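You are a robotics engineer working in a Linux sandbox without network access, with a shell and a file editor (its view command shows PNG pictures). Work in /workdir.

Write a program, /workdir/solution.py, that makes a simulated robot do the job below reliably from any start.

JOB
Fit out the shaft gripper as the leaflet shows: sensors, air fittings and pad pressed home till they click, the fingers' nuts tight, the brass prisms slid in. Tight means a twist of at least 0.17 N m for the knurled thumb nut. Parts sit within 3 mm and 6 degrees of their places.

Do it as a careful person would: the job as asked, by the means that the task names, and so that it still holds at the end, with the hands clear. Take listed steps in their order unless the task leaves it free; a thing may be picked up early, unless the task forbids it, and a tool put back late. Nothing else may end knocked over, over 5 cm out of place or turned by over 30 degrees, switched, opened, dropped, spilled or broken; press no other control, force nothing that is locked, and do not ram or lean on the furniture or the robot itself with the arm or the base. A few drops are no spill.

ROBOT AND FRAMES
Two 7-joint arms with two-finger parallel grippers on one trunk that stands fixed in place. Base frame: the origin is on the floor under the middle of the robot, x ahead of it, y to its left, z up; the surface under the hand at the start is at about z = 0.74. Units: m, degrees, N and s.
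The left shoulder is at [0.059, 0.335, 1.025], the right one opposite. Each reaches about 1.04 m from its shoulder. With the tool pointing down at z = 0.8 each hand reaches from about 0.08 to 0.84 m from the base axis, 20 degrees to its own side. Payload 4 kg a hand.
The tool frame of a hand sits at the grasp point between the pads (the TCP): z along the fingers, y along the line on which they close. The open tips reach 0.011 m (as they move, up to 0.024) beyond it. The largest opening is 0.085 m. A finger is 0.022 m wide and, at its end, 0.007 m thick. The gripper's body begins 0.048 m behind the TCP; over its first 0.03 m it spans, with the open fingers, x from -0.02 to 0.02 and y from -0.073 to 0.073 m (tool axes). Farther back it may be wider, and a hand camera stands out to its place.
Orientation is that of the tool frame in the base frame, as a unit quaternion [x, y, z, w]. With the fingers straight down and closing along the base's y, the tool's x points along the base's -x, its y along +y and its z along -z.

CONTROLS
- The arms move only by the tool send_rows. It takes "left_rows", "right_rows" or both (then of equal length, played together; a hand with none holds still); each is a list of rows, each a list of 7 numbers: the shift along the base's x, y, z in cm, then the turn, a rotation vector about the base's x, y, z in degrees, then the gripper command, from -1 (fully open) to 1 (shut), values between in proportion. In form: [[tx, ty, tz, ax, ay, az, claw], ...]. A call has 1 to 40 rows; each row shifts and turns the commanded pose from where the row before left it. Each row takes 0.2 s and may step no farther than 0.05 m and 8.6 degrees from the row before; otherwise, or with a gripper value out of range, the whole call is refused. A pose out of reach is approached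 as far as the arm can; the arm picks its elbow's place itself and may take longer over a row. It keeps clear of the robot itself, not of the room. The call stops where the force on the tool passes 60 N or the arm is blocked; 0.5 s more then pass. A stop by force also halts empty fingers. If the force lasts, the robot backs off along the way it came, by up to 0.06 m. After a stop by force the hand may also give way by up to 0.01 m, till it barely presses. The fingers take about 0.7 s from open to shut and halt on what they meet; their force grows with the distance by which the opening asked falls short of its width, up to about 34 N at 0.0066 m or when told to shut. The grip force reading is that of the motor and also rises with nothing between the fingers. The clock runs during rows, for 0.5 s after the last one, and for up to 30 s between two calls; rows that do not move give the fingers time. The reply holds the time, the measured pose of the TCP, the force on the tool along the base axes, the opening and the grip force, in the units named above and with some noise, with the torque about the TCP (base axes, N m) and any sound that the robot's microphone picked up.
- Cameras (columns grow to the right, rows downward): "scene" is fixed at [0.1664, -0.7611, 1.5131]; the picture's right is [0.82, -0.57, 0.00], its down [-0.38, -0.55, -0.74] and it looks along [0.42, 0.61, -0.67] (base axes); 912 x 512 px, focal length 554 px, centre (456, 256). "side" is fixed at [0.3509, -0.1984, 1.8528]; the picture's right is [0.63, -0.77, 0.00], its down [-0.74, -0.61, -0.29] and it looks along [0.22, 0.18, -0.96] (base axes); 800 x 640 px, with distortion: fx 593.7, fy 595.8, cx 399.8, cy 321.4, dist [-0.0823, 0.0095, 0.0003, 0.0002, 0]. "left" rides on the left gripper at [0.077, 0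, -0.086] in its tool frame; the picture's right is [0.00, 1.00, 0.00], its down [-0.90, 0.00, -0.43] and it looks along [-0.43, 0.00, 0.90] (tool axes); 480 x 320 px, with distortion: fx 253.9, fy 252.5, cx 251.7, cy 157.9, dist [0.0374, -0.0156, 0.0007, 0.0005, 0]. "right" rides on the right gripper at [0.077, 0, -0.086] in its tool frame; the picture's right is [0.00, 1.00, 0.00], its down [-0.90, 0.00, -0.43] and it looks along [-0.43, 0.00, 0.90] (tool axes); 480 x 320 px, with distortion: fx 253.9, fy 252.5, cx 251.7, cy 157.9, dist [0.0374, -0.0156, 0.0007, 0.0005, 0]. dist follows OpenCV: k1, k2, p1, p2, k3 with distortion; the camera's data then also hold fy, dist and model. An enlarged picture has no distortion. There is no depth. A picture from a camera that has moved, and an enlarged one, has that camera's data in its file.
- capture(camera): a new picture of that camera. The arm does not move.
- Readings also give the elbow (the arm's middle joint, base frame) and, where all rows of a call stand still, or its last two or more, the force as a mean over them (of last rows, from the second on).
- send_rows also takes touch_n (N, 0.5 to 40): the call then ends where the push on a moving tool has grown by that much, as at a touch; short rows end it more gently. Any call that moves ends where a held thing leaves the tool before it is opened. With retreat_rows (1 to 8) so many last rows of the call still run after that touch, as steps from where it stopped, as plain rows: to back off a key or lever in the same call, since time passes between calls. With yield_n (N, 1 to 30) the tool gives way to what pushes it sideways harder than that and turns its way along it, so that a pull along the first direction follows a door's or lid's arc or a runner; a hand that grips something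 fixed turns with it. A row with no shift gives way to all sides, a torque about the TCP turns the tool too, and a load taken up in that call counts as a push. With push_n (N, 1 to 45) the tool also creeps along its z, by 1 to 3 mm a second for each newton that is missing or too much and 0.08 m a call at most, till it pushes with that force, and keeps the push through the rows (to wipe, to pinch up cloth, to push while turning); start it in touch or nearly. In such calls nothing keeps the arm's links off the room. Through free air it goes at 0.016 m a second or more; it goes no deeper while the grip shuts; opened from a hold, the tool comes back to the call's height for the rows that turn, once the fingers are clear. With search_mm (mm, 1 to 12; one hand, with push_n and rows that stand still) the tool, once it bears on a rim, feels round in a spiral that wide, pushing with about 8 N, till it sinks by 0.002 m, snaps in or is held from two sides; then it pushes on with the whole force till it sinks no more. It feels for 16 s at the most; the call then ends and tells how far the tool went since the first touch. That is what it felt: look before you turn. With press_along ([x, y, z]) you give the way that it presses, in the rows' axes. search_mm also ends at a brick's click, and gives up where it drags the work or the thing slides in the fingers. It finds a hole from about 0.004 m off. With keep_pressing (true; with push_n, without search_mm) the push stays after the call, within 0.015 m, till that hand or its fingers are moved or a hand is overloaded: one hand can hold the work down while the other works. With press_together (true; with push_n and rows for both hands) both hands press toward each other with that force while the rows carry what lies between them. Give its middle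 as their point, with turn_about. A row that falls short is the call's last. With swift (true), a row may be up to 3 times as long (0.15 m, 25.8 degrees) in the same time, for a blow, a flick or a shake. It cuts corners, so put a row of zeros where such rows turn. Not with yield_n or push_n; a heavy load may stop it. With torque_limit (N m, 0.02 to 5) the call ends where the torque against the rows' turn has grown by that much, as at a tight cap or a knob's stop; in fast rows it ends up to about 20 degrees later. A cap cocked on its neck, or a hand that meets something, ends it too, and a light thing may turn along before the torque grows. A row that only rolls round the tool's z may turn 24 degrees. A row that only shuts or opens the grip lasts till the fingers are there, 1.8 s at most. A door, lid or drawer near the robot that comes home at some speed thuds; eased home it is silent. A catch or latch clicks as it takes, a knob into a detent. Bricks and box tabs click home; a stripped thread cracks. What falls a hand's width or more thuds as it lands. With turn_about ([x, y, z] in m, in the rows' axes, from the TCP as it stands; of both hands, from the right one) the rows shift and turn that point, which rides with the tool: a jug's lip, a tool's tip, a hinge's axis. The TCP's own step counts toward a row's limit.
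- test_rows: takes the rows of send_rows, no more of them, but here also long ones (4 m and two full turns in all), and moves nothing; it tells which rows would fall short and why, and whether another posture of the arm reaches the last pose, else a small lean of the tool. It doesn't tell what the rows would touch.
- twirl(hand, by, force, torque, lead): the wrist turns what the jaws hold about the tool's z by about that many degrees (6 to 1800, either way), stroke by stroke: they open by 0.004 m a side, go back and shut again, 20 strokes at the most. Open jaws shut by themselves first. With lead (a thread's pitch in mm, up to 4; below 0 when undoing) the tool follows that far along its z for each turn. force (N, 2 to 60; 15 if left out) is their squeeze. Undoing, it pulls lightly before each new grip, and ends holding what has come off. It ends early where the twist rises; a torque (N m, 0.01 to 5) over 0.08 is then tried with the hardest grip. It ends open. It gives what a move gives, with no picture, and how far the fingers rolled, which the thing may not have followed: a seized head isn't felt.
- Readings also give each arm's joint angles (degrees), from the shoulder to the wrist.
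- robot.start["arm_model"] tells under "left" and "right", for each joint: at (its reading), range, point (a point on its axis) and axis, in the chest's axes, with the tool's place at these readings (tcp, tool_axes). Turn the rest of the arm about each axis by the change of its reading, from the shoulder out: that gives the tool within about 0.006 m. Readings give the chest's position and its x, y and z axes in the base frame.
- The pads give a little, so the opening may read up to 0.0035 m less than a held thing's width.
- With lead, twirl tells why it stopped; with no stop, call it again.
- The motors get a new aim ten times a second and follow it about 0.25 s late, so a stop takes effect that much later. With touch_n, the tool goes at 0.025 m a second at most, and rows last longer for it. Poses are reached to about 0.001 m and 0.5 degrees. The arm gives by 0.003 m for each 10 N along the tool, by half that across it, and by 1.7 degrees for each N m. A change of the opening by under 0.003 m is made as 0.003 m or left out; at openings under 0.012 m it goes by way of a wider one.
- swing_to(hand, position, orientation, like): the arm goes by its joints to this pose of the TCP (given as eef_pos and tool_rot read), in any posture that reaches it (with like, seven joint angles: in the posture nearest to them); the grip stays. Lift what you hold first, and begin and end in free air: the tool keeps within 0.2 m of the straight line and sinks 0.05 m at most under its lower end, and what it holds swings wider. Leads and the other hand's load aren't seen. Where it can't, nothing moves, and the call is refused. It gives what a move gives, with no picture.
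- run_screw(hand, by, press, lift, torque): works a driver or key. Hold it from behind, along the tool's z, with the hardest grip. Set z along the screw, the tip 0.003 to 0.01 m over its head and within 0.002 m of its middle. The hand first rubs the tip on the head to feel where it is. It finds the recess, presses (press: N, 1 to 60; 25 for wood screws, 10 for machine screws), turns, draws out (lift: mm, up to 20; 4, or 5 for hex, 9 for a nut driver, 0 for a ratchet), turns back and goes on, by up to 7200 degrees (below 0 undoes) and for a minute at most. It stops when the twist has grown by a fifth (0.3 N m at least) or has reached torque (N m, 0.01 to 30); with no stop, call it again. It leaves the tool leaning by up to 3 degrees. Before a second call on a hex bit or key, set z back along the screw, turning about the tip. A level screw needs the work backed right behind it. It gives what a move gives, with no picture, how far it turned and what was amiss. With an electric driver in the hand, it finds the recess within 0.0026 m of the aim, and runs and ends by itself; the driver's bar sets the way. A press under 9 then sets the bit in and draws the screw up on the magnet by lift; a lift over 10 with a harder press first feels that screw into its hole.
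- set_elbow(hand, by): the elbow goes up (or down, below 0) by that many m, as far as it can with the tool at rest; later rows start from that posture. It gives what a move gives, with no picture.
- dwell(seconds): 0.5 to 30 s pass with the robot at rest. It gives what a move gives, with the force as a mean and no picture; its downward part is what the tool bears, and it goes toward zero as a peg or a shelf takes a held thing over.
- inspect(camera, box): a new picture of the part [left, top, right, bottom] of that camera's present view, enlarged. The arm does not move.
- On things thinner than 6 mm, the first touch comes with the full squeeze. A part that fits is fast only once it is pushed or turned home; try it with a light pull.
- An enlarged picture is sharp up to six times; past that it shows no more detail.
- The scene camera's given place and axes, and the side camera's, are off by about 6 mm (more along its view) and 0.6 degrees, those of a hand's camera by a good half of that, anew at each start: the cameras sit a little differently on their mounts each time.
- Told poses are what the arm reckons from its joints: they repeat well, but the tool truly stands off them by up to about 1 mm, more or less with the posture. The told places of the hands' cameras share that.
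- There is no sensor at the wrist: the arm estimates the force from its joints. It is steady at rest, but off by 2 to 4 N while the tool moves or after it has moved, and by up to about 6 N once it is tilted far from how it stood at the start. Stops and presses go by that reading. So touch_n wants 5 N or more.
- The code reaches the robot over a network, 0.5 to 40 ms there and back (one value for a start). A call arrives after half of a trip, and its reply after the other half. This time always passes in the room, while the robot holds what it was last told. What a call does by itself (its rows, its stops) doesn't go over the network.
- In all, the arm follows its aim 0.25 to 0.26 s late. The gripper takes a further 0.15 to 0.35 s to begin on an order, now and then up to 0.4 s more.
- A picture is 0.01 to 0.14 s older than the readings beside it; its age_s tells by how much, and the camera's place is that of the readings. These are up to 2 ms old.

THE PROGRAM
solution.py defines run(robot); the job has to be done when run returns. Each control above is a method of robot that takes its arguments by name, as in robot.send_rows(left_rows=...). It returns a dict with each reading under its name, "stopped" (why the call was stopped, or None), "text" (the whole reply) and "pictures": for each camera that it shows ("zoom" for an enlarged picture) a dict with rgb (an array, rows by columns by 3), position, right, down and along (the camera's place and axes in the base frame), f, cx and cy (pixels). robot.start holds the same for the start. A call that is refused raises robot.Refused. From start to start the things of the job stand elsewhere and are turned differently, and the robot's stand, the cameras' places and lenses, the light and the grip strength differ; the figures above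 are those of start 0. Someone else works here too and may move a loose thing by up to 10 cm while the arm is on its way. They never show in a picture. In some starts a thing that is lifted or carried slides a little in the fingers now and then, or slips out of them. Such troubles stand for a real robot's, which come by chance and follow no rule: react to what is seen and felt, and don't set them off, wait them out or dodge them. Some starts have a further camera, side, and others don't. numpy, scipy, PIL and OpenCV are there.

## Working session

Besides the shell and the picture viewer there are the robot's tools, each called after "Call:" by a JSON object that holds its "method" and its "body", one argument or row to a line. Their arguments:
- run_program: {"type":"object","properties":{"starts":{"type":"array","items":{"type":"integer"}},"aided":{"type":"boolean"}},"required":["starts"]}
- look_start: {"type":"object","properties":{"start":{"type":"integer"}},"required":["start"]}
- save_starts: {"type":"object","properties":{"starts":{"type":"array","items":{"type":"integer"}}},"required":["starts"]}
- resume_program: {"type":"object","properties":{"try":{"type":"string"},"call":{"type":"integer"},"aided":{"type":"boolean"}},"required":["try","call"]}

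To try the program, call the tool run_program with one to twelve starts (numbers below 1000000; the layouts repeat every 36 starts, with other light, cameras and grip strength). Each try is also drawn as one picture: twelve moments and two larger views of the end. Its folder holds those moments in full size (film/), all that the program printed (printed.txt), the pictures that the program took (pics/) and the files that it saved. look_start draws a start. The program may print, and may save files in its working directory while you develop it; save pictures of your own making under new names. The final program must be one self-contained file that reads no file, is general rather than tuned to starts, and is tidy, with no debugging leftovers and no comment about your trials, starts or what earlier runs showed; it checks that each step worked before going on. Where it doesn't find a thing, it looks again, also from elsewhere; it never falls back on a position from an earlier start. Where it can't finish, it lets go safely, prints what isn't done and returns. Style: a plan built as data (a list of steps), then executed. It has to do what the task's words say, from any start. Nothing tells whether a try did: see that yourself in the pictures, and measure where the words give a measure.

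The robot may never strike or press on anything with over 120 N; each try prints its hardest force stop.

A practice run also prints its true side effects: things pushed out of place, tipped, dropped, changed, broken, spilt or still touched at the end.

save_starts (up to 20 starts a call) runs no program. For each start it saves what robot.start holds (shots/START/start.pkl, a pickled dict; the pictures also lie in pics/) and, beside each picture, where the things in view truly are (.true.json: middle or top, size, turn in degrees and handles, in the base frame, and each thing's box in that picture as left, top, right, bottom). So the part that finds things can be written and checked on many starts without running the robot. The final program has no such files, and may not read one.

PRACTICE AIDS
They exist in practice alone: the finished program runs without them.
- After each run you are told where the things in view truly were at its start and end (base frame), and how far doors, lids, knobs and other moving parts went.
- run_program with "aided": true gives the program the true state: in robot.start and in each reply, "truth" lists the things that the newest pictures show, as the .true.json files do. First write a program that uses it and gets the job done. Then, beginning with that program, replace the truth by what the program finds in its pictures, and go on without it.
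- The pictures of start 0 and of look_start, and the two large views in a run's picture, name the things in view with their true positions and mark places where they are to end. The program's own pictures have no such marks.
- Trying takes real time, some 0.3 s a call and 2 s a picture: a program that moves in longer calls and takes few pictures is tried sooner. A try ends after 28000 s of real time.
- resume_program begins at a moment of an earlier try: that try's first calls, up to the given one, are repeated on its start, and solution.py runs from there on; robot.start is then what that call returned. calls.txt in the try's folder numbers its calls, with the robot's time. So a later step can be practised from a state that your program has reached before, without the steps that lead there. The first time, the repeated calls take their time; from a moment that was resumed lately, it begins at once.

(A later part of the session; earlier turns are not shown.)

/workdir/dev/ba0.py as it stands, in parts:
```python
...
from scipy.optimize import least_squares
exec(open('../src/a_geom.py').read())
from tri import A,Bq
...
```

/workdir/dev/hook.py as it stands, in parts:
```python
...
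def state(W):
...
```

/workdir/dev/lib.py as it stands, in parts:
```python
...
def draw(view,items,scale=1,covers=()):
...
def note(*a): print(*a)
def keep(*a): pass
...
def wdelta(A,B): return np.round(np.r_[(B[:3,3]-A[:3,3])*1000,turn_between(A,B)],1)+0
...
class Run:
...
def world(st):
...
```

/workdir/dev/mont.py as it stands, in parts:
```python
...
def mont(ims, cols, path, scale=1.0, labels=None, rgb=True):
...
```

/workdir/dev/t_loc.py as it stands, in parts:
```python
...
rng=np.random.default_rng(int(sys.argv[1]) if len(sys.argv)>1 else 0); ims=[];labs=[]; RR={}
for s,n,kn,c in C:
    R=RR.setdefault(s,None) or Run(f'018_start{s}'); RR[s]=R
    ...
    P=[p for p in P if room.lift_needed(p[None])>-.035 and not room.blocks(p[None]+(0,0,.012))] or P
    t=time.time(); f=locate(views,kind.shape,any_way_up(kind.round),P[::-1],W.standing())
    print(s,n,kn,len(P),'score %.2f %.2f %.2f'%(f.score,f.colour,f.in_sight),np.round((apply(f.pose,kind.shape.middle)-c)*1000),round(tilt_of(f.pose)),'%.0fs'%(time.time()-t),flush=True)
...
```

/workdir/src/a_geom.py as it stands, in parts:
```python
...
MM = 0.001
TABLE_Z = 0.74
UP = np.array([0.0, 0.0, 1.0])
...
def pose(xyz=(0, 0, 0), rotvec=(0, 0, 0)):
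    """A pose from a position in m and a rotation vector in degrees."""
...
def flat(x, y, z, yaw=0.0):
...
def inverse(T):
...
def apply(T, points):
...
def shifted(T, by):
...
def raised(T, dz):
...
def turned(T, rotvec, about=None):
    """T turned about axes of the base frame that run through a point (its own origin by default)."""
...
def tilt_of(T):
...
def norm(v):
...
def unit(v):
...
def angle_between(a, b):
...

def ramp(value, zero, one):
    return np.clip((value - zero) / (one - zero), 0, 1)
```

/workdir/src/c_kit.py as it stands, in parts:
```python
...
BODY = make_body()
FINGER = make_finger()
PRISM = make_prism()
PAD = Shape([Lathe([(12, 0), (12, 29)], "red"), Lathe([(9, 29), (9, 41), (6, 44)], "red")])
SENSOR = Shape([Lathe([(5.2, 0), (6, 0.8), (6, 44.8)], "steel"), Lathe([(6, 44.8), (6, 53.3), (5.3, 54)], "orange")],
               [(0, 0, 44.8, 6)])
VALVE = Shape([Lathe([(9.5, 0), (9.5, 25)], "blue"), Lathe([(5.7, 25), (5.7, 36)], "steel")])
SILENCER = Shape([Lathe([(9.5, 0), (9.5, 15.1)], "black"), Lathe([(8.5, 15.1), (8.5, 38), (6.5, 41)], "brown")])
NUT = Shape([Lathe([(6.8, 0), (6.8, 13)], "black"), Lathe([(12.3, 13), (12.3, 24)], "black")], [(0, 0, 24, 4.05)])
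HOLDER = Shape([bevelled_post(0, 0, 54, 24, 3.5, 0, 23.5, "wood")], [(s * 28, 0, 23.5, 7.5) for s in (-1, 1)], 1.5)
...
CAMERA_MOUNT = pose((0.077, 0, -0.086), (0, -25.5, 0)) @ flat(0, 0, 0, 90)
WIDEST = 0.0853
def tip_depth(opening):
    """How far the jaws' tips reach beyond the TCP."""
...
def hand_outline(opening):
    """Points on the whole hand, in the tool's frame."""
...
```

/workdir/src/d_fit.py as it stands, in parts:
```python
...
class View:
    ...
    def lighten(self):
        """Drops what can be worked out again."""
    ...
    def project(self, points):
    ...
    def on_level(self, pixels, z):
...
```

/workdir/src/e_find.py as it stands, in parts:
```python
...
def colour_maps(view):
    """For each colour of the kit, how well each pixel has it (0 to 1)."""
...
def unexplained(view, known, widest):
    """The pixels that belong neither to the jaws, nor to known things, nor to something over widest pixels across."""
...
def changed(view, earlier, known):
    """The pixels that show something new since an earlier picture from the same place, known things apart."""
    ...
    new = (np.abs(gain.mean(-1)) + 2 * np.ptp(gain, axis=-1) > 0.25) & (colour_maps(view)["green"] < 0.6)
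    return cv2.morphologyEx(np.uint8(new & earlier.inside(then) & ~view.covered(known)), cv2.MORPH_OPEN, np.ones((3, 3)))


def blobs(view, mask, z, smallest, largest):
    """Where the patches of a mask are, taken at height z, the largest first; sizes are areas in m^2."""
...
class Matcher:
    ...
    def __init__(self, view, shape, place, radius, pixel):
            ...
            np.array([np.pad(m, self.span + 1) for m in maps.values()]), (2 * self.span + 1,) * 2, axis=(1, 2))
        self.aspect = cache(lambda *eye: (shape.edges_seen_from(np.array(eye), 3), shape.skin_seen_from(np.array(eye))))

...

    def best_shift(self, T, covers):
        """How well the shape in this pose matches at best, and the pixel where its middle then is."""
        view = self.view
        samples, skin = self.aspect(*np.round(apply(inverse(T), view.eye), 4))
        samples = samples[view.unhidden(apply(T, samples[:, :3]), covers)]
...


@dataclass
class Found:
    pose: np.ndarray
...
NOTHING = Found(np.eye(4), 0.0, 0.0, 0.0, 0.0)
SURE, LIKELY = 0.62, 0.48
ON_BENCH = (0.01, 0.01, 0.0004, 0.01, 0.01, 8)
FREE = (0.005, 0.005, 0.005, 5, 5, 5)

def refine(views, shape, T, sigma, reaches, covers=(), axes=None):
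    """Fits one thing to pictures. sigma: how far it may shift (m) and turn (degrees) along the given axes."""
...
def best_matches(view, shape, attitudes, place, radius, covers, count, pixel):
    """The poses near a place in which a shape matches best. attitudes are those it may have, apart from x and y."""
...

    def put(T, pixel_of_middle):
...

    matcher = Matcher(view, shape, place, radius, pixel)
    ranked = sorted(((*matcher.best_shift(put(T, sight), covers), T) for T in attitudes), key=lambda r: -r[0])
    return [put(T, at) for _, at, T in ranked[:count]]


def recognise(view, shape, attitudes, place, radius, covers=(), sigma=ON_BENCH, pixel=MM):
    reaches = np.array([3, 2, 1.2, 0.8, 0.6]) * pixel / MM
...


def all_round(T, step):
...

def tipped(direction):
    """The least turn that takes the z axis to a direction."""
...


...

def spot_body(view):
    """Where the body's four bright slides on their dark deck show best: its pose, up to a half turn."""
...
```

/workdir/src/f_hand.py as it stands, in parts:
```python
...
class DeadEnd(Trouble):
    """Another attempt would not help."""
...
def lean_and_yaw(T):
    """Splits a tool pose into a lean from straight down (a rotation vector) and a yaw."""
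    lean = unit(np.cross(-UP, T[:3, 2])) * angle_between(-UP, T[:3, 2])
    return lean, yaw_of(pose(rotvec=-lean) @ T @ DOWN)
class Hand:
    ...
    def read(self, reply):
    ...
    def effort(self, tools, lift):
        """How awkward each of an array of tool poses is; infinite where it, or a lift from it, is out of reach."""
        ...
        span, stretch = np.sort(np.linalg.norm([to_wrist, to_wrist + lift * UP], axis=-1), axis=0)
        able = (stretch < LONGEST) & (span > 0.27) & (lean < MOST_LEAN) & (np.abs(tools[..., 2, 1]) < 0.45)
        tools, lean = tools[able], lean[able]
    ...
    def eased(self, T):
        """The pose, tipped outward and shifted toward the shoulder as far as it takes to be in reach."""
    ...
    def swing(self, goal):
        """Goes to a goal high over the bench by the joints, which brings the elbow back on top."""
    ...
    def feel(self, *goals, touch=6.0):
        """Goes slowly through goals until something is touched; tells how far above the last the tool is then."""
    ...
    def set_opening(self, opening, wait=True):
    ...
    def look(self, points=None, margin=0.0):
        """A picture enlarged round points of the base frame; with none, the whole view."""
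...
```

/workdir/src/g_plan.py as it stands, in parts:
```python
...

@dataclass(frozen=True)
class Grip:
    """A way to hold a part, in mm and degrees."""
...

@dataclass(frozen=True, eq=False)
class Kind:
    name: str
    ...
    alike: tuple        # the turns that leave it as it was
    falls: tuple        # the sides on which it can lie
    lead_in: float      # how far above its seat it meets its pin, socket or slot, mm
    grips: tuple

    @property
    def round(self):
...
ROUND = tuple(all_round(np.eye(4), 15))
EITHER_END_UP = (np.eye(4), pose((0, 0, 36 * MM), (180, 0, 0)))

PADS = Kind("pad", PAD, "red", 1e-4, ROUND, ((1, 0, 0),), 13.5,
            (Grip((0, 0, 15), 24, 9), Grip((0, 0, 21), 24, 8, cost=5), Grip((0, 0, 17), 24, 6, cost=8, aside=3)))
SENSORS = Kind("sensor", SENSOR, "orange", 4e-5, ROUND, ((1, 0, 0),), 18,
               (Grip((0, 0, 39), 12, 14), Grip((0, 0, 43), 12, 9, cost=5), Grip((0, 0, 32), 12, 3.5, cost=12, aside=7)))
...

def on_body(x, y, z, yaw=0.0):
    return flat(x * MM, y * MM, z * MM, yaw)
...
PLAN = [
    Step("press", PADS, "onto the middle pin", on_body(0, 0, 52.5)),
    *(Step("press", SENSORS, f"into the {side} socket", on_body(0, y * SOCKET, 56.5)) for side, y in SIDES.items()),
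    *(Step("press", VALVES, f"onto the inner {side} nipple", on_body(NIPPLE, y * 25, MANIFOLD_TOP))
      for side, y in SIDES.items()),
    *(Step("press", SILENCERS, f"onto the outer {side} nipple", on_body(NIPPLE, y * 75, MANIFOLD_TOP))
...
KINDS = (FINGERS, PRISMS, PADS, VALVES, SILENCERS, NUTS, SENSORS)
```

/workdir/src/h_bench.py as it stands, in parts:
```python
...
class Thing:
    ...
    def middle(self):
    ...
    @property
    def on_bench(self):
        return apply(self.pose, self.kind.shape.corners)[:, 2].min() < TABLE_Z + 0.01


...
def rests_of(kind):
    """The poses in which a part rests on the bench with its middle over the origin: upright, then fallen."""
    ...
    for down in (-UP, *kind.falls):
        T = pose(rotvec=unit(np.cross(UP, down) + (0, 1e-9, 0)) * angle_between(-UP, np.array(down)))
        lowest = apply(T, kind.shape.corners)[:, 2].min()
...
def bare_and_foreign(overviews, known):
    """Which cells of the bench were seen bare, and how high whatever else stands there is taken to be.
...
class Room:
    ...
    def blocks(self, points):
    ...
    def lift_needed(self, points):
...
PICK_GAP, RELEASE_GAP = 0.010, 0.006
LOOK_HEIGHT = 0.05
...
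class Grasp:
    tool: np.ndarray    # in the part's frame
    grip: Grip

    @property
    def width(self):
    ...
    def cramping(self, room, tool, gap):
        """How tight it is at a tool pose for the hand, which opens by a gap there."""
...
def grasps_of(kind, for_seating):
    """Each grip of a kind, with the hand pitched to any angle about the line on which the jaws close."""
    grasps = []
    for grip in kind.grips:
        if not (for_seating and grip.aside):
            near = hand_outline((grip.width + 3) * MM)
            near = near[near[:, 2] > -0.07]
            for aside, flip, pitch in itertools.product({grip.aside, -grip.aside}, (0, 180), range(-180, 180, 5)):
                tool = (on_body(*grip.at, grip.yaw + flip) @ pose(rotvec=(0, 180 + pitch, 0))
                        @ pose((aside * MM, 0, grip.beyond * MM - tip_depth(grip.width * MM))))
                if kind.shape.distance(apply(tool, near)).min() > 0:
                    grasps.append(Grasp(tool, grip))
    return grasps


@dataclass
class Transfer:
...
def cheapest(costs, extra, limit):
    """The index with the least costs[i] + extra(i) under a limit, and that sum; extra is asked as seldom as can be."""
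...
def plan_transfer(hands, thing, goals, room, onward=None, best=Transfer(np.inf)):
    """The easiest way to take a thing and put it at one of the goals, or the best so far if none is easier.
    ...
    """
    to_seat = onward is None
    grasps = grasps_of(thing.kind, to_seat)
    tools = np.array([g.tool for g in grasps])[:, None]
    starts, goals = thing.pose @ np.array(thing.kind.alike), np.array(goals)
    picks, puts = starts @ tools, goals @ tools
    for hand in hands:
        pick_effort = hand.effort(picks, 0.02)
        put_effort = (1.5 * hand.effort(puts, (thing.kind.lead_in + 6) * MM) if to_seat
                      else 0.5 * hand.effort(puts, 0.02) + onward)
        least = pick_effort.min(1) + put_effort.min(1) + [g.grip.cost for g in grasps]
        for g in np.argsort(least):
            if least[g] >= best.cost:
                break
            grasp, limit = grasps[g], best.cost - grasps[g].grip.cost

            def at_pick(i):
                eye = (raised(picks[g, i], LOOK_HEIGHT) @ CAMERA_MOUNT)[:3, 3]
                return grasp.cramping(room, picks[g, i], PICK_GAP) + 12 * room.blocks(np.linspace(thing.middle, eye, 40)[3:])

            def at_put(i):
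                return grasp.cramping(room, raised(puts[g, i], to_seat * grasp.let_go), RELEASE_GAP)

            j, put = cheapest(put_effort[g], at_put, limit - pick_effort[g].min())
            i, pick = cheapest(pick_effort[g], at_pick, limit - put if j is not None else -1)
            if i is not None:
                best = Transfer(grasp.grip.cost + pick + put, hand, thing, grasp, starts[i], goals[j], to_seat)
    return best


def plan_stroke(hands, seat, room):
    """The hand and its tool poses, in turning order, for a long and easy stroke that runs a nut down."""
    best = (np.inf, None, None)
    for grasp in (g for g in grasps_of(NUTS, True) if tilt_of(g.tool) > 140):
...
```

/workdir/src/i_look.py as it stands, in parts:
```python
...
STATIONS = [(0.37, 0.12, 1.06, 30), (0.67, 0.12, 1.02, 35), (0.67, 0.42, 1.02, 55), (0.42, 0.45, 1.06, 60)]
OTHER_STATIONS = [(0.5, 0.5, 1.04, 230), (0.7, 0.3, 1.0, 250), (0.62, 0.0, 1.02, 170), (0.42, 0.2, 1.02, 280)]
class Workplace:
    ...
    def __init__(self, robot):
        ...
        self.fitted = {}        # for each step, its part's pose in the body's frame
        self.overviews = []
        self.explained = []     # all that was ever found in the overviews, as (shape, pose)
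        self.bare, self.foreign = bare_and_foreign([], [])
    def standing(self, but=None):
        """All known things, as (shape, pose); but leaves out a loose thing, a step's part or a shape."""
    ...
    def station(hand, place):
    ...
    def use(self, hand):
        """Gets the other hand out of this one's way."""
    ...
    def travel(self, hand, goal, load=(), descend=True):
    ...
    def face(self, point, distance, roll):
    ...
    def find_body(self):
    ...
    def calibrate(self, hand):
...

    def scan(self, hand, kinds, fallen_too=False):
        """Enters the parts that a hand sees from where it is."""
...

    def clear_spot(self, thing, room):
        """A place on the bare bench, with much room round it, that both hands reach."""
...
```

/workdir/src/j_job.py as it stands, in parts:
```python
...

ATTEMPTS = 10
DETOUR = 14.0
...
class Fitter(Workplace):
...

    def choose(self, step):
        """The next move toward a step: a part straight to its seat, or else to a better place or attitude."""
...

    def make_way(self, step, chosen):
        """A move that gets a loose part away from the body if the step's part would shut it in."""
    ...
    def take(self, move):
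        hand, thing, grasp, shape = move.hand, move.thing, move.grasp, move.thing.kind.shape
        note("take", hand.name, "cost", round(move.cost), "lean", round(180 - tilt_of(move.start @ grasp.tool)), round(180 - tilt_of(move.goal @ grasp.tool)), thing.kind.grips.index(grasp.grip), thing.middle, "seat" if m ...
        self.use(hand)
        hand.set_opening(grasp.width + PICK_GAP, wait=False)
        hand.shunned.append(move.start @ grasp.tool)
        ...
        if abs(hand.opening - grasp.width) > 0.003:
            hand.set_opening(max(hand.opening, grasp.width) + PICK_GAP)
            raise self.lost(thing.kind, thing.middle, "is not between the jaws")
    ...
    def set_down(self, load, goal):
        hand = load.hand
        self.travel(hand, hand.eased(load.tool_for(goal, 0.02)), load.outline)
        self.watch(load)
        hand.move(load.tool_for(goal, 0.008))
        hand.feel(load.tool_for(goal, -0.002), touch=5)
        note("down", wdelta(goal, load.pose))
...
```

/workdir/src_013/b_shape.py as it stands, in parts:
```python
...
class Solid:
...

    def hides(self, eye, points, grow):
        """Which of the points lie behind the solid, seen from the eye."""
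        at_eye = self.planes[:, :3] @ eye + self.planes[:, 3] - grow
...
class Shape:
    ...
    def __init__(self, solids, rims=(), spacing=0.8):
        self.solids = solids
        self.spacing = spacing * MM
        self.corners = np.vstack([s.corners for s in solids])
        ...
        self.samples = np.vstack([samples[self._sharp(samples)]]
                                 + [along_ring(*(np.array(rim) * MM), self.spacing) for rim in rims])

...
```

```bash
cd /workdir && python - <<'EOF'
p='src/e_find.py'; s=open(p).read()
old=s[s.index("def tipped(direction)"):s.index("def spot_body")]
s=s.replace(old,'')
s+='''

# ---------------------------------------------------------------- finding a part that may lie any way up

@cache
def any_way_up(is_round):
    spins = {tilt: 1 if is_round else max(1, round(24 * np.sin(np.radians(tilt)))) for tilt in range(0, 181, 15)}
    return [T for tilt, count in spins.items() for spin in all_round(np.eye(4), 360 / count)
            for T in all_round(pose(rotvec=(0, tilt, 0)) @ spin, 15)]


def sunk(shape, T, things):
    """How deep a shape would be in the bench or in other things; below 0 it would float."""
    points = apply(T, shape.skin[0][::3, :3])
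    depths = [-other.distance(apply(inverse(P), points)).min() for other, P in things
              if norm(apply(P, other.middle) - apply(T, shape.middle)) < other.radius + shape.radius]
    return max([TABLE_Z - points[:, 2].min()] + depths)


def levelled(kind, T):
    """A part's pose, turned about its middle to the nearest attitude in which it rests on something level."""
    ups = [(T @ turn)[:3, :3] @ rest[2, :3] for turn in kind.alike for rest in rests_of(kind)]
    up = max(ups, key=lambda u: u[2])
    if kind.round:
        axis, tilt = T[:3, 2], angle_between(up, T[:3, 2])
        return turned(T, unit(np.cross(UP, axis)) * (tilt - tilt_of(T)), apply(T, kind.shape.middle))
    return turned(T, least_turn(up, UP), apply(T, kind.shape.middle))


def locate(views, kind, places, covers):
    """The best fit to several pictures of a part near one of some places."""
    shape = kind.shape
    pixel, reaches = shape.radius / 16, np.array([3, 2, 1.5, 1, 0.6])
    covers = [(other, T) for other, T in covers if norm(T[:3, 3] - places[0]) < other.radius + 0.12]

    def likeliest(fits, deepest):
        return sorted((f for f in fits if sunk(shape, f.pose, covers) < deepest), key=lambda f: -f.evidence)

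    def jointly(poses, sigma=FREE):
        return (likeliest((refine(views, shape, T, sigma, reaches, covers) for T in poses), 0.004) + [NOTHING])[0]

    starts = []
    for view in views:
        guesses = []
        for place in places:
            there = [pose(place, least_turn(UP, view.eye - place)) @ T @ pose(-shape.middle) for T in any_way_up(kind.round)]
            guesses += best_matches(view, shape, there, place, shape.radius + 0.005, (), 10 + len(there) // 200, pixel)
        for fit in likeliest((refine([view], shape, T, FREE, reaches * pixel / MM, covers) for T in guesses), 0.03)[:3]:
            ray = unit(apply(fit.pose, shape.middle) - view.eye)
            starts += [shifted(T, depth * MM * ray) for T in (fit.pose, levelled(kind, fit.pose)) for depth in range(-40, 41, 4)]
    best = jointly(T for T in starts if -0.008 < sunk(shape, T, covers) < 0.006)
    best = jointly(turned(best.pose, (x, y, 0), apply(best.pose, shape.middle)) for x in (-8, 0, 8) for y in (-8, 0, 8))
    level = levelled(kind, best.pose)
    lowered = raised(level, TABLE_Z - apply(level, shape.corners)[:, 2].min())
    simpler = jointly([lowered], ON_BENCH), jointly([level], ON_SOMETHING)
    return next((fit for fit in simpler if fit.score > best.score - 0.04), best)
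'''
s=s.replace("FREE = (0.005","ON_SOMETHING = (0.005, 0.005, 0.005, 0.01, 0.01, 5)\nFREE = (0.005")
open(p,'w').write(s)
p='src/a_geom.py'; s=open(p).read()
s=s.replace('''def ramp(''','''def least_turn(a, b):
    """The rotation vector, in degrees, that takes one direction to another."""
    return unit(np.cross(a, b) + (0, 1e-9, 0)) * angle_between(a, b)


def ramp(''')
open(p,'w').write(s)
p='src/f_hand.py'; s=open(p).read()
s=s.replace("unit(np.cross(-UP, T[:3, 2])) * angle_between(-UP, T[:3, 2])","least_turn(-UP, T[:3, 2])")
open(p,'w').write(s)
p='src/h_bench.py'; s=open(p).read()
s=s.replace("unit(np.cross(UP, down) + (0, 1e-9, 0)) * angle_between(-UP, np.array(down))","least_turn(np.array(down), -UP)")
open(p,'w').write(s)
EOF
cd dev; sed -i 's/kind.shape,any_way_up(kind.round),/kind,/' t_loc.py; rm -f ../v/a.png; python -m cProfile -o /tmp/prof t_loc.py 1; python -c "
import pstats; pstats.Stats('/tmp/prof').sort_stats('cumtime').print_stats(22)" | tail -24 | cut -c1-110
```

```text
16 76 sensor 2 score 0.32 0.31 1.00 [-7. 18. 22.] 21 15s
17 91 sensor 2 score 0.70 0.96 1.00 [ 0. -0.  0.] 0 21s
17 177 finger 1 score 0.66 0.50 0.59 [  1.  -1. -16.] 137 39s
18 222 sensor 1 score 0.53 0.89 0.98 [ 1. -2.  3.] 90 20s
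18 222 prism 2 score 0.79 0.96 0.91 [ 0. -0.  2.] 76 82s
18 286 prism 4 score 0.68 0.94 1.00 [-2. 25.  9.] 21 128s
18 286 prism 4 score 0.74 0.95 1.00 [ 0. -1.  0.] 109 138s
18 222 finger 1 score 0.82 0.76 0.63 [-0. -1.  2.] 101 44s
19 64 pad 2 score 0.83 0.99 0.99 [-15. -28.   3.] 0 20s
19 321 throttle valve 2 score 0.68 0.95 1.00 [-8.  4.  3.] 90 16s
19 369 thumb nut 2 score 0.80 0.77 0.83 [-0.  1. -1.] 0 43s
Still running in the background as job /tmp/bash_jobs.1000/d1db82690b72 (pid 4596).
```

```bash
tail -26 /tmp/bash_jobs.1000/d1db82690b72/stdout; cd /workdir/dev; cat > t_sens.py <<'EOF'
from lib import *
R=Run('018_start16'); views=[R.view(n) for n in (76,78,80)]; c=np.array((.807,-.031,.746)); ims=[];labs=[]
f=recognise(views[0],SENSOR,all_round(rests_of(SENSORS)[1],7.5),c,.03); f=refine(views,SENSOR,f.pose,ON_BENCH,(2,1,.6)); print(f.score,f.evidence)
for v in views:
    g=refine([v],SENSOR,f.pose,ON_BENCH,(1,.6)); print('true',g.score,g.colour,g.evidence)
    place=c+(0,0,.009); there=[pose(place,least_turn(UP,v.eye-place))@T@pose(-SENSOR.middle) for T in any_way_up(True)]
    G=best_matches(v,SENSOR,there,place,.032,(),10,SENSOR.radius/16)
    F=[refine([v],SENSOR,T,FREE,np.array([3,2,1.5,1,.6])*1.7) for T in G]
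    print([(round(tilt_of(T)),round(tilt_of(x.pose)),round(x.score,2),round(x.evidence)) for T,x in zip(G,F)])
    u=np.clip(v.project(c).astype(int),(50,50),(430,270))*3
    for T in (g.pose,G[0],G[1]): ims.append(draw(v,[(SENSOR,T)],3)[u[1]-150:u[1]+150,u[0]-150:u[0]+150])
mont(ims,5,'/workdir/v/a.png',.8)
EOF
rm -f ../v/a.png; python t_sens.py
```

```text
20 186 finger 1 score 0.74 0.98 1.00 [ 0. -1.  2.] 90 54s
20 186 thumb nut 4 score 0.70 0.93 0.88 [-0. -0.  0.] 0 29s
    388/1    0.009    0.000  652.950  652.950 {built-in method builtins.exec}
        1    0.016    0.016  652.950  652.950 t_loc.py:1(<module>)
       13    2.017    0.155  650.249   50.019 all:727(locate)
4283330/1119296    2.873    0.000  607.298    0.001 {built-in method builtins.sorted}
   405868   13.899    0.000  329.797    0.001 all:403(unhidden)
       91    0.000    0.000  322.633    3.545 all:733(likeliest)
     3486    0.021    0.000  322.622    0.093 all:734(<genexpr>)
     3614    0.207    0.000  315.679    0.087 all:638(refine)
  1054737   32.836    0.000  311.577    0.000 all:235(hides)
       84    0.006    0.000  289.806    3.450 all:655(best_matches)
     3614    5.187    0.001  287.805    0.080 all:470(fit_edges)
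   176575    0.820    0.000  283.902    0.002 all:666(<genexpr>)
   176496   11.865    0.000  269.366    0.002 all:597(best_shift)
    45300   12.208    0.000  253.409    0.006 all:426(__init__)
       52    0.001    0.000  250.805    4.823 all:736(jointly)
     2020    0.037    0.000  249.093    0.123 all:737(<genexpr>)
  1666209   82.171    0.000  146.997    0.000 all:132(hides)
   184046    5.831    0.000  114.875    0.001 all:524(coloured_spots)
  8702160  102.204    0.000  102.204    0.000 {method 'reduce' of 'numpy.ufunc' objects}
     1685    0.027    0.000   70.202    0.042 all:745(<genexpr>)


0.5764365956110911 137.74112843859064
true 0.6440236102182427 0.9499240517616272 58.57971063946485
[(20, 20, 0.63, 39), (20, 20, 0.62, 40), (20, 20, 0.7, 45), (20, 20, 0.74, 49), (20, 20, 0.68, 43), (20, 20, 0.66, 49), (20, 20, 0.63, 40), (20, 20, 0.62, 42), (20, 20, 0.69, 43), (20, 20, 0.65, 47)]
true 0.618263346792312 0.911478579044342 57.03593923794539
[(19, 15, 0.51, 24), (19, 17, 0.56, 33), (19, 18, 0.51, 26), (19, 17, 0.63, 40), (19, 18, 0.67, 50), (19, 17, 0.57, 31), (19, 16, 0.53, 27), (19, 17, 0.63, 37), (19, 18, 0.58, 36), (19, 17, 0.65, 40)]
true 0.6372805760410625 0.8316313624382019 61.69475424377057
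[(30, 29, 0.72, 46), (30, 29, 0.7, 44), (30, 29, 0.66, 45), (30, 29, 0.69, 46), (30, 30, 0.63, 35), (30, 30, 0.65, 42), (30, 29, 0.65, 43), (30, 29, 0.65, 39), (30, 29, 0.53, 24), (30, 29, 0.69, 45)]
```

```bash
cd /workdir && python - <<'EOF'
p='src/e_find.py'; s=open(p).read()
old=s[s.index("    ranked = sorted(((*matcher"):s.index("def recognise(")]
s=s.replace(old,'''    by_aspect = {}
    for _, at, T in sorted(((*matcher.best_shift(put(T, sight), covers), T) for T in attitudes), key=lambda r: -r[0]):
        by_aspect.setdefault(matcher.eye_for(put(T, sight)), put(T, at))
    return list(by_aspect.values())[:count]


''')
s=s.replace('''    def best_shift(self, T, covers):''','''    def eye_for(self, T):
        return tuple(np.round(apply(inverse(T), self.view.eye), 4))

    def best_shift(self, T, covers):''').replace("self.aspect(*np.round(apply(inverse(T), view.eye), 4))","self.aspect(self.eye_for(T))").replace("cache(lambda *eye:","cache(lambda eye:")
open(p,'w').write(s)
EOF
cd dev; sed -i "s/^for s,n,kn,c in C:/for s,n,kn,c in [x for x in C if x[2] in sys.argv[2:]]:/" t_loc.py; (python t_loc.py 1 sensor > /tmp/o1 &  python t_loc.py 2 sensor; wait; cat /tmp/o1)
```

```text
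16 76 sensor 2 score 0.00 0.50 0.00 [-807.   31.   21.] 0 11s
17 91 sensor 3 score 0.71 0.95 1.00 [ 0. -0.  0.] 0 17s
18 222 sensor 1 score 0.57 0.90 0.95 [ 2. -0.  0.] 75 24s
16 76 sensor 2 score 0.00 0.50 0.00 [-807.   31.   21.] 0 10s
17 91 sensor 2 score 0.71 0.96 1.00 [ 0. -0.  1.] 0 15s
18 222 sensor 1 score 0.57 0.92 0.95 [ 1.  0. -1.] 72 22s
```

```bash
cd /workdir && python - <<'EOF'
# ---- plan: grips and pinches
p='src/g_plan.py'; s=open(p).read()
old=s[s.index("@dataclass(frozen=True)\nclass Grip"):s.index("@dataclass(frozen=True, eq=False)\nclass Kind")]
s=s.replace(old,'''ACROSS = {"x": (0, 0, 90), "y": (0, 0, 0), "z": (90, 0, 0)}


@dataclass(frozen=True)
class Grip:
    """A way to hold a part, in mm."""
    at: tuple                   # the part's point between the pads
    width: float
    beyond: float               # how far the tips reach past that point
    across: str = "y"           # the part's axis along which the jaws close
    cost: float = 0.0
    stays_above: float = 0.0    # the height over the seat below which the jaws have no room
    aside: float = 0.0          # how far off the pads' middle the point is


def pinches(across, width, *points):
    """Grips with the very tips, for a part that has fallen; the first point is the best."""
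    return tuple(Grip(at, width, 3.5, across, 10 + 2 * i + 0.5 * abs(aside), aside=aside)
                 for i, at in enumerate(points) for aside in (-7, 0, 7))


''')
s=s.replace('''    falls: tuple        # the sides on which it can lie
''','''    falls: tuple        # the sides on which it can lie, the handiest first
''').replace("    grips: tuple\n","    grips: tuple        # those with which it can be seated\n    pinches: tuple\n")
old=s[s.index("PADS = Kind("):s.index("def on_body")]
s=s.replace(old,'''ON_SIDE_OR_HEAD = ((1, 0, 0), (0, 0, 1))

PADS = Kind("pad", PAD, "red", 1e-4, ROUND, ON_SIDE_OR_HEAD, 13.5,
            (Grip((0, 0, 15), 24, 9), Grip((0, 0, 21), 24, 8, cost=5)),
            pinches("y", 24, (0, 0, 14), (0, 0, 22), (0, 0, 6)) + pinches("y", 18, (0, 0, 36)) + pinches("z", 44, (0, 0, 22)))
SENSORS = Kind("sensor", SENSOR, "orange", 4e-5, ROUND, ON_SIDE_OR_HEAD, 18,
               (Grip((0, 0, 39), 12, 14), Grip((0, 0, 43), 12, 9, cost=5)),
               pinches("y", 12, (0, 0, 30), (0, 0, 44), (0, 0, 10)) + pinches("z", 54, (0, 0, 27)))
VALVES = Kind("throttle valve", VALVE, "blue", 6e-5, ROUND, ON_SIDE_OR_HEAD, 12,
              (Grip((0, 0, 14), 19, 9), Grip((0, 0, 18), 19, 7, cost=5)),
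              pinches("y", 19, (0, 0, 12), (0, 0, 19), (0, 0, 5)) + pinches("y", 11.4, (0, 0, 31))
              + pinches("z", 36, (0, 0, 18)))
SILENCERS = Kind("silencer", SILENCER, "brown", 1e-4, ROUND, ((1, 0, 0.04), (0, 0, 1)), 12,
                 (Grip((0, 0, 28), 17, 10), Grip((0, 0, 30), 17, 8, cost=3)),
                 pinches("y", 17, (0, 0, 26), (0, 0, 33)) + pinches("y", 19, (0, 0, 7)) + pinches("z", 41, (0, 0, 20.5)))
FINGERS = Kind("finger", FINGER, "metal", 2e-4, (np.eye(4),),
               ((0, 1, 0), (0, -1, 0), (1, 0, 0), (-0.57, 0, -0.82), (-0.684, 0, 0.729)), 22,
               (Grip((29, 0, 56), 29.6, 12), Grip((28.8, 0, 54), 20, 10, "x")),
               pinches("y", 29.6, *((x, 0, z) for x, z in ((29, 30), (29, 46), (27, 10), (8, 6), (30, 62), (-12, 6), (-30, 6))))
               + pinches("x", 20, *((28.8, y, z) for y in (0, -8, 8) for z in (42, 26, 54)))
               + pinches("z", 12.1, *((x, y, 6.05) for x in (-8, -28) for y in (0, -8, 8))))
NUTS = Kind("thumb nut", NUT, "black", 2e-4, ROUND, ((0.92, 0, -0.39), *ON_SIDE_OR_HEAD), 10,
            (Grip((0, 0, 18.5), 24.6, 7), Grip((0, 0, 20), 24.6, 4, cost=5)),
            pinches("y", 24.6, (0, 0, 18.5)) + pinches("y", 13.6, (0, 0, 6)) + pinches("z", 24, (0, 0, 12)))
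PRISMS = Kind("prism", PRISM, "brass", 2.5e-4, EITHER_END_UP, ((1, 0, 0), (-1, 0, 0), (0, 1, 0), (-0.5, 0.87, 0)), 36,
              (Grip((10.5, 0, 28), 29.6, 9), Grip((0, 0, 31.5), 24.5, 5, "x", cost=28, stays_above=36)),
              pinches("y", 29.6, (1, 0, 18), (4, 0, 26), (8, 0, 31)) + pinches("x", 24.5, (0, 0, 29), (0, -4, 29), (0, 4, 29))
              + pinches("z", 36, (3, 0, 18), (5, 8, 18)))


''')
s=s.replace("(180, 0, 0)))\n\nON_SIDE","(180, 0, 0)))\nON_SIDE")
open(p,'w').write(s)

# ---- planner
p='src/h_bench.py'; s=open(p).read()
s=s.replace('''    def on_bench(self):
        return apply(self.pose, self.kind.shape.corners)[:, 2].min() < TABLE_Z + 0.01
''','''    def upright(self):
        return any(tilt_of(self.pose @ turn) < 1 for turn in self.kind.alike)

    @property
    def fallen(self):
        return not self.upright or self.middle[2] > TABLE_Z + self.kind.shape.middle[2] + 0.01
''')
s=s.replace('''    tool: np.ndarray    # in the part's frame
    grip: Grip
''','''    tool: np.ndarray    # in the part's frame
    grip: Grip
    gap: float          # how much wider than the part the jaws are as they come
''')
old=s[s.index("    grasps = []\n    for grip in kind.grips:"):s.index("@dataclass\nclass Transfer")]
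s=s.replace(old,'''    grasps = []
    for grip in kind.grips if for_seating else kind.grips + kind.pinches:
        near = hand_outline((grip.width + 3) * MM)
        near = near[near[:, 2] > -0.07]
        step, gap = (5, PICK_GAP) if grip in kind.grips else (10, RELEASE_GAP)
        for flip, pitch in itertools.product((0, 180), range(0, 360, step)):
            tool = (pose(np.array(grip.at) * MM, ACROSS[grip.across]) @ flat(0, 0, 0, flip) @ pose(rotvec=(0, pitch, 0))
                    @ pose((grip.aside * MM, 0, grip.beyond * MM - tip_depth(grip.width * MM))))
            if kind.shape.distance(apply(tool, near)).min() > 0:
                grasps.append(Grasp(tool, grip, gap))
    return grasps


''')
old=s[s.index("    to_seat = onward is None"):s.index("def plan_stroke")]
s=s.replace(old,'''    to_seat = onward is None
    grasps = grasps_of(thing.kind, to_seat)
    tools = np.array([g.tool for g in grasps])[:, None]
    starts, goals = thing.pose @ np.array(thing.kind.alike), np.array(goals)
    for hand in hands:
        pick_effort = hand.effort(starts @ tools, 0.02)
        put_effort = np.full((len(grasps), len(goals)), np.inf)
        able = np.isfinite(pick_effort).any(1)
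        put_effort[able] = (1.5 * hand.effort(goals @ tools[able], (thing.kind.lead_in + 6) * MM) if to_seat
                            else 0.5 * hand.effort(goals @ tools[able], 0.02) + onward)
        least = pick_effort.min(1) + put_effort.min(1) + [g.grip.cost for g in grasps]
        for g in np.argsort(least):
            if least[g] >= best.cost:
                break
            grasp, limit = grasps[g], best.cost - grasps[g].grip.cost

            def at_pick(i):
                tool = starts[i] @ grasp.tool
                sight = np.linspace(thing.middle, (raised(tool, LOOK_HEIGHT) @ CAMERA_MOUNT)[:3, 3], 40)[3:]
                return grasp.cramping(room, tool, grasp.gap) + 12 * room.blocks(sight)

            def at_put(j):
                return grasp.cramping(room, raised(goals[j] @ grasp.tool, to_seat * grasp.let_go), RELEASE_GAP)

            i, pick = cheapest(pick_effort[g], at_pick, limit - put_effort[g].min())
            j, put = cheapest(put_effort[g], at_put, limit - pick if i is not None else -1)
            if j is not None:
                best = Transfer(grasp.grip.cost + pick + put, hand, thing, grasp, starts[i], goals[j], to_seat)
    return best


''')
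open(p,'w').write(s)

p='src/f_hand.py'; s=open(p).read()
s=s.replace("(np.abs(tools[..., 2, 1]) < 0.45)","(np.abs(tools[..., 2, 1]) < 0.6)")
open(p,'w').write(s)

# ---- sunk with bores
p='src/b_shape.py'; s=open(p).read()
s=s.replace("        self.solids = solids\n","        self.solids, self.rims = solids, np.reshape(rims, (-1, 4)) * MM\n").replace("[along_ring(*(np.array(rim) * MM), self.spacing) for rim in rims]","[along_ring(*rim, self.spacing) for rim in self.rims]")
s=s.replace('''    def hides(self, eye, points, grow):
        hidden =''','''    def depth_of(self, points):
        """How deep the deepest of some points is inside, leaving out those in a hole."""
        for x, y, _, radius in self.rims:
            points = points[(np.hypot(points[:, 0] - x, points[:, 1] - y) > radius + MM) | (self.distance(points) > 0)]
        return -self.distance(points).min(initial=1.0)

    def hides(self, eye, points, grow):
        hidden =''')
open(p,'w').write(s)
p='src/e_find.py'; s=open(p).read()
s=s.replace("-other.distance(apply(inverse(P), points)).min()","other.depth_of(apply(inverse(P), points))")
s=s.replace("for T in poses), 0.004) + [NOTHING])[0]","for T in poses), 0.005) + [NOTHING])[0]")
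s=s.replace('''    best = jointly(turned(best.pose''','''    if best is NOTHING:
        return best
    best = jointly(turned(best.pose''')
s=s.replace("np.ones((3, 3)))\n\n\ndef blobs","np.ones((3, 3))) > 0\n\n\ndef blobs")
open(p,'w').write(s)

# ---- looking
p='src/i_look.py'; s=open(p).read()
old=s[s.index("    def scan(self"):s.index("    def clear_spot")]
s=s.replace(old,'''    def overview(self, hand):
        """A whole picture, from which the places of things that were seen from farther off are bettered."""
        view = hand.look()
        self.overviews.append((view, np.float32(colour_maps(view)["green"])))
        for thing in self.loose:
            distance = norm(thing.middle - view.eye)
            if distance < 0.9 * thing.seen_from:
                found = refine([view], thing.kind.shape, thing.pose, ON_BENCH, (6, 4, 3, 2), self.standing(but=thing))
                if found.score > SURE and found.in_sight > 0.9:
                    note("   better", thing.kind.name, round(found.score, 2), wdelta(thing.pose, found.pose)[[0, 1, 5]])
                    thing.pose, thing.seen_from = found.pose, distance
        return view

    def sightings(self, view, shape, attitudes, mask, patch):
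        """The things of a shape that rest on the bench at the patches of a mask, each from a closer look."""
        for place in blobs(view, mask, np.mean([apply(T, shape.middle)[2] for T in attitudes]), patch, 30 * patch):
            x, y, _ = apply(inverse(self.body), place)
            if abs(x) < 0.45 and abs(y) < 0.65:
                covers = self.standing(but=shape if shape is HOLDER else None)
                closer = self.hand.look(place, 2 * shape.radius)
                found = recognise(closer, shape, attitudes, place, shape.radius, covers)
                note("  ", closer.n, np.round(apply(found.pose, shape.middle), 3), round(tilt_of(found.pose)), round(found.score, 2))
                if found.score > SURE and found.in_sight > 0.6 and (shape is HOLDER or sunk(shape, found.pose, covers) < 0.002):
                    self.explained.append((shape, found.pose))
                    yield found

    def scan(self, view, kind, rests, new=False):
        """Enters the parts of a kind that rest on the bench in a picture; tells whether there were any."""
        mask = (colour_maps(view)[kind.colour] > 0.5) & (unexplained(view, self.standing(), 56) | new)
        attitudes = [T for rest in rests for T in all_round(rest, 360 if kind.round and abs(rest[2, 2]) > 0.99 else 7.5)]
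        known = list(self.loose)
        for found in self.sightings(view, kind.shape, attitudes, mask, kind.patch):
            self.enter(Thing(kind, found.pose, found.score, norm(found.pose[:3, 3] - view.eye)))
        return self.loose != known

    def find_holder(self, view):
        mask = (colour_maps(view)["wood"] > 0.5) & unexplained(view, self.standing(but=HOLDER), 70)
        turns = all_round(flat(0, 0, TABLE_Z), 6)[:30]
        self.holder = next((found.pose for found in self.sightings(view, HOLDER, turns, mask, 1.5e-3)), self.holder)

    def map_bench(self):
        self.bare, self.foreign = bare_and_foreign(self.overviews, self.explained + self.standing())
        for view, _ in self.overviews:
            view.lighten()

    def look_from(self, hand, place):
        self.use(hand)
        self.travel(hand, self.station(hand, place))
        hand.set_opening(WIDEST, wait=hand.opening < WIDEST - 0.002)
        return self.overview(hand)

    def survey(self):
        for hand in self.hands:
            hand.swing(self.station(hand, (0.42, 0.22, 1.08, 30)))
        self.find_body()
        for hand in self.hands:
            self.use(hand)
            self.calibrate(hand)
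            self.explained.append((BODY, self.body))
            for place in STATIONS:
                view = self.first_looks[hand, place] = self.look_from(hand, place)
                if self.holder is None:
                    self.find_holder(view)
                    for x in (-28, 28) if self.holder is not None else ():
                        self.enter(Thing(SENSORS, self.holder @ on_body(x, 0, 8)))
                for kind in (k for k in KINDS if k is not SENSORS):
                    self.scan(view, kind, rests_of(kind)[:1])
        self.map_bench()
        return True

    def study(self, view, kind, new):
        """Looks from three sides at what is new in a picture, for a part that lies on or against something."""
        shape, room = kind.shape, self.room()
        coloured = cv2.dilate(np.uint8(new & (colour_maps(view)[kind.colour] > 0.4)), np.ones((7, 7))) > 0
        for spot in blobs(view, new & coloured, TABLE_Z + 0.04, kind.patch, 0.01)[:3]:
            on_ray = np.vstack([view.on_level(view.project(spot), TABLE_Z + z * MM) for z in (100, 70, 40, 15)])
            places = [p for p in on_ray if room.lift_needed(p[None]) > -0.03 and not room.blocks(p[None] + 0.012 * UP)]
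            if places:
                views = [self.face(np.mean(places, axis=0), 0.1, roll).look(places, 1.3 * shape.radius + 0.01)
                         for roll in (130, 15, -100)]
                found = locate(views, kind, places, self.standing())
                note("STUDY", views[0].n, len(places), np.round(apply(found.pose, shape.middle), 3), round(tilt_of(found.pose)), round(found.score, 2), round(found.in_sight, 2))
                keep("study", views[0].n, kind.name, places, state(self))
                if found.score > LIKELY and found.in_sight > 0.4:
                    self.enter(Thing(kind, found.pose, found.score))
                    return True
        return False

    def lookouts(self, near):
        """Whole pictures, those of the place where a part went missing first, each with what is new in it."""
        def round_about(*ways):
            for distance, roll in ways:
                yield self.overview(self.face(np.r_[near[:2], TABLE_Z], distance, roll)), False

        def from_stations(stations):
            for hand, place in sorted(itertools.product(self.hands, stations),
                                      key=lambda s: norm((self.station(*s) @ CAMERA_MOUNT)[:2, 3] - near[:2])):
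                view, earlier = self.look_from(hand, place), self.first_looks.get((hand, place))
                parts = [(shape, T) for shape, T in self.standing(but=BODY) if shape is not HOLDER]
                yield view, earlier is not None and changed(view, earlier, parts)

        return itertools.chain(round_about((0.2, 60)), from_stations(STATIONS),
                               round_about((0.24, -60), (0.28, 125), (0.28, 0)), from_stations(OTHER_STATIONS))

    def search(self, kind, near):
        """Looks for one more part of a kind; tells whether one turned up."""
        for thing in (t for t in self.loose if not t.fallen):
            thing.seen_from = np.inf
        turned_up = False
        for view, new in self.lookouts(near):
            self.find_holder(view)
            turned_up = self.scan(view, kind, rests_of(kind), new) or self.study(view, kind, new)
            if turned_up:
                break
        self.map_bench()
        return turned_up

''')
s=s.replace("        self.overviews = []\n","        self.overviews = []     # whole pictures, each with its map of green\n        self.first_looks = {}   # for each hand and station, its picture before anything was moved\n")
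open(p,'w').write(s)

# ---- job
p='src/j_job.py'; s=open(p).read()
old=s[s.index("    def choose(self"):s.index("    def make_way")]
s=s.replace(old,'''    def at_hand(self, kind):
        """The loose parts of a kind, the surest first, and how many more are needed."""
        wanted = sum(step.kind is kind and step not in self.fitted for step in PLAN)
        things = sorted((t for t in self.loose if t.kind is kind), key=lambda t: -t.score)[:wanted]
        return things, wanted - len(things)

    def choose(self, step):
        """The next move toward a step: a part straight to its seat, or else to a better place or attitude."""
        while self.leads:
            kind, place = self.leads.pop()
            if self.at_hand(kind)[1]:
                self.search(kind, place)
        seats = [self.body @ step.seat @ turn for turn in step.kind.alike]
        while True:
            things, missing = self.at_hand(step.kind)
            for group in ([t for t in things if t.fallen], things):
                move = Transfer(np.inf)
                for thing in (t for t in group if t.upright):
                    move = plan_transfer(self.hands, thing, seats, self.room(but=thing), best=move)
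                for thing in group if move.cost > 2 * DETOUR else ():
                    move = self.plan_aside(thing, self.room(but=thing), seats, move)
                move = (self.make_way(step, move.thing) or move) if move.hand else self.uncover(group)
                if move:
                    return move
            if not missing or not self.search(step.kind, self.body[:3, 3]):
                raise DeadEnd(f"no {step.kind.name} is to be had")

    def plan_aside(self, thing, room, seats=None, best=Transfer(np.inf)):
        """The easiest way to stand a thing on a clear spot, turned to suit the seats, or at least to lay it there."""
        kind, spot = thing.kind, flat(*self.clear_spot(thing, room), 0)
        for rank, rest in enumerate(rests_of(kind)[:1 if thing.upright else None]):
            goals = spot @ np.array(all_round(rest, 30))
            onward = np.full(len(goals), DETOUR)
            if rank:
                onward += 100 + 10 * rank + 2 * max(tilt_of(rest) - 90, 0) + 25 * goals[:, 0, 2]
            elif seats:
                ahead = [plan_transfer(self.hands, Thing(kind, T), seats, room).cost for T in goals[:1 if kind.round else None]]
                onward += np.minimum(ahead, np.inf if thing.upright else 40)
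            if onward.min() < best.cost:
                best = plan_transfer(self.hands, thing, goals, room, onward, best)
        return best

    def uncover(self, things):
        """A move that takes a neighbour away from parts that cannot be got at."""
        for thing in things:
            for other in sorted(self.loose, key=lambda t: norm(t.middle - thing.middle))[1:]:
                if norm(other.middle - thing.middle) < thing.kind.shape.radius + other.kind.shape.radius + 0.02:
                    move = self.plan_aside(other, self.room(but=other))
                    if move.hand:
                        note("UNCOVER", other.kind.name)
                        return move
        return None

''')
s=s.replace("thing.kind.grips.index(grasp.grip)","grasp.grip.across, grasp.grip.at, grasp.grip.aside").replace("        hand.set_opening(grasp.width + PICK_GAP, wait=False)","        hand.set_opening(grasp.width + grasp.gap, wait=False)").replace("max(hand.opening, grasp.width) + PICK_GAP","max(hand.opening, grasp.width) + grasp.gap")
s=s.replace('''        self.travel(hand, hand.eased(load.tool_for(goal, 0.02)), load.outline)
        self.watch(load)
        hand.move(load.tool_for(goal, 0.008))
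        hand.feel(load.tool_for(goal, -0.002), touch=5)''','''        self.travel(hand, hand.eased(load.tool_for(goal, 0.03)), load.outline)
        self.watch(load)
        hand.move(hand.eased(load.tool_for(goal, 0.02)))
        hand.feel(load.tool_for(goal, -0.002), touch=5)''').replace("ATTEMPTS = 10","ATTEMPTS = 12")
open(p,'w').write(s)
EOF
cd dev && cat > t_noplan.py <<'EOF'
from lib import *
def show(m): return 'none' if not m or not m.hand else f"{m.thing.kind.name} {m.cost:.0f} {m.hand.name} {m.grasp.grip.across}{m.grasp.grip.at}{m.grasp.grip.aside} lean {180-tilt_of(m.start@m.grasp.tool):.0f}>{180-tilt_of(m.goal@m.grasp.tool):.0f} tilt {tilt_of(m.goal):.0f}"
for r in sorted(glob.glob('/workdir/runs/018*'))[int(sys.argv[1])::2]:
    R=Run(r.split('/')[-1]); done=set()
    for k in R.KEPT:
        if k[0]=='search' and k[3] is None and k[2] not in done:
            done.add(k[2]); W=world(k[4]); t=W.loose[-1]
            if t.kind.name!=k[2] or tilt_of(t.pose)<30: continue
            out=[]; t0=time.time()
            for _ in range(5):
                m=W.plan_aside(t,W.room(but=t))
                if not m.hand: m=W.uncover([t])
                out.append(show(m))
                if not m: break
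                m.thing.pose=m.goal
                if t.upright: break
            print(r[-2:],k[2],'%.0fs'%(time.time()-t0),' | '.join(out),flush=True)
EOF
(python t_noplan.py 1 > /tmp/o1 & python t_noplan.py 0; wait; cat /tmp/o1) | grep -v UNCOVER
```

```text
16 silencer 3s throttle valve 24 right y(0, 0, 31)0 lean 0>0 tilt 0 | silencer 53 right y(0, 0, 26)7 lean 42>50 tilt 0
16 prism 2s prism 138 right z(3, 0, 18)0 lean 0>0 tilt 90 | prism 43 left x(0, 0, 29)0 lean 40>50 tilt 0
18 pad 1s pad 61 right y(0, 0, 36)7 lean 20>70 tilt 0
18 silencer 0s silencer 118 left z(0, 0, 20.5)0 lean 2>2 tilt 92 | silencer 49 left y(0, 0, 26)-7 lean 42>50 tilt 0
18 finger 5s finger 143 left x(28.8, 0, 54)7 lean 10>10 tilt 90 | finger 37 left x(28.8, 0, 54)0.0 lean 45>45 tilt 0
18 thumb nut 2s finger 149 right x(28.8, -8, 26)7 lean 40>40 tilt 90 | thumb nut 197 left y(0, 0, 6)7 lean 20>70 tilt 90 | thumb nut 37 left y(0, 0, 18.5)0.0 lean 40>50 tilt 0
20 pad 0s pad 64 left y(0, 0, 36)7 lean 20>70 tilt 0
20 sensor 1s sensor 114 right y(0, 0, 10)0 lean 0>0 tilt 90 | sensor 47 left y(0, 0, 30)-7 lean 40>50 tilt 0
20 finger 0s finger 117 left z(-8, -8, 6.05)-7 lean 0>0 tilt 90 | finger 32 right x(28.8, 0, 54)0.0 lean 45>45 tilt 0
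20 prism 0s prism 80 right x(0, -4, 29)-7 lean 48>50 tilt 0
19 sensor 1s sensor 120 right z(0, 0, 27)7 lean 15>0 tilt 90 | sensor 47 left y(0, 0, 30)-7 lean 40>50 tilt 0
19 prism 2s prism 126 right z(5, 8, 18)-7 lean 0>0 tilt 90 | prism 33 left y(10.5, 0, 28)0.0 lean 45>45 tilt 0
```

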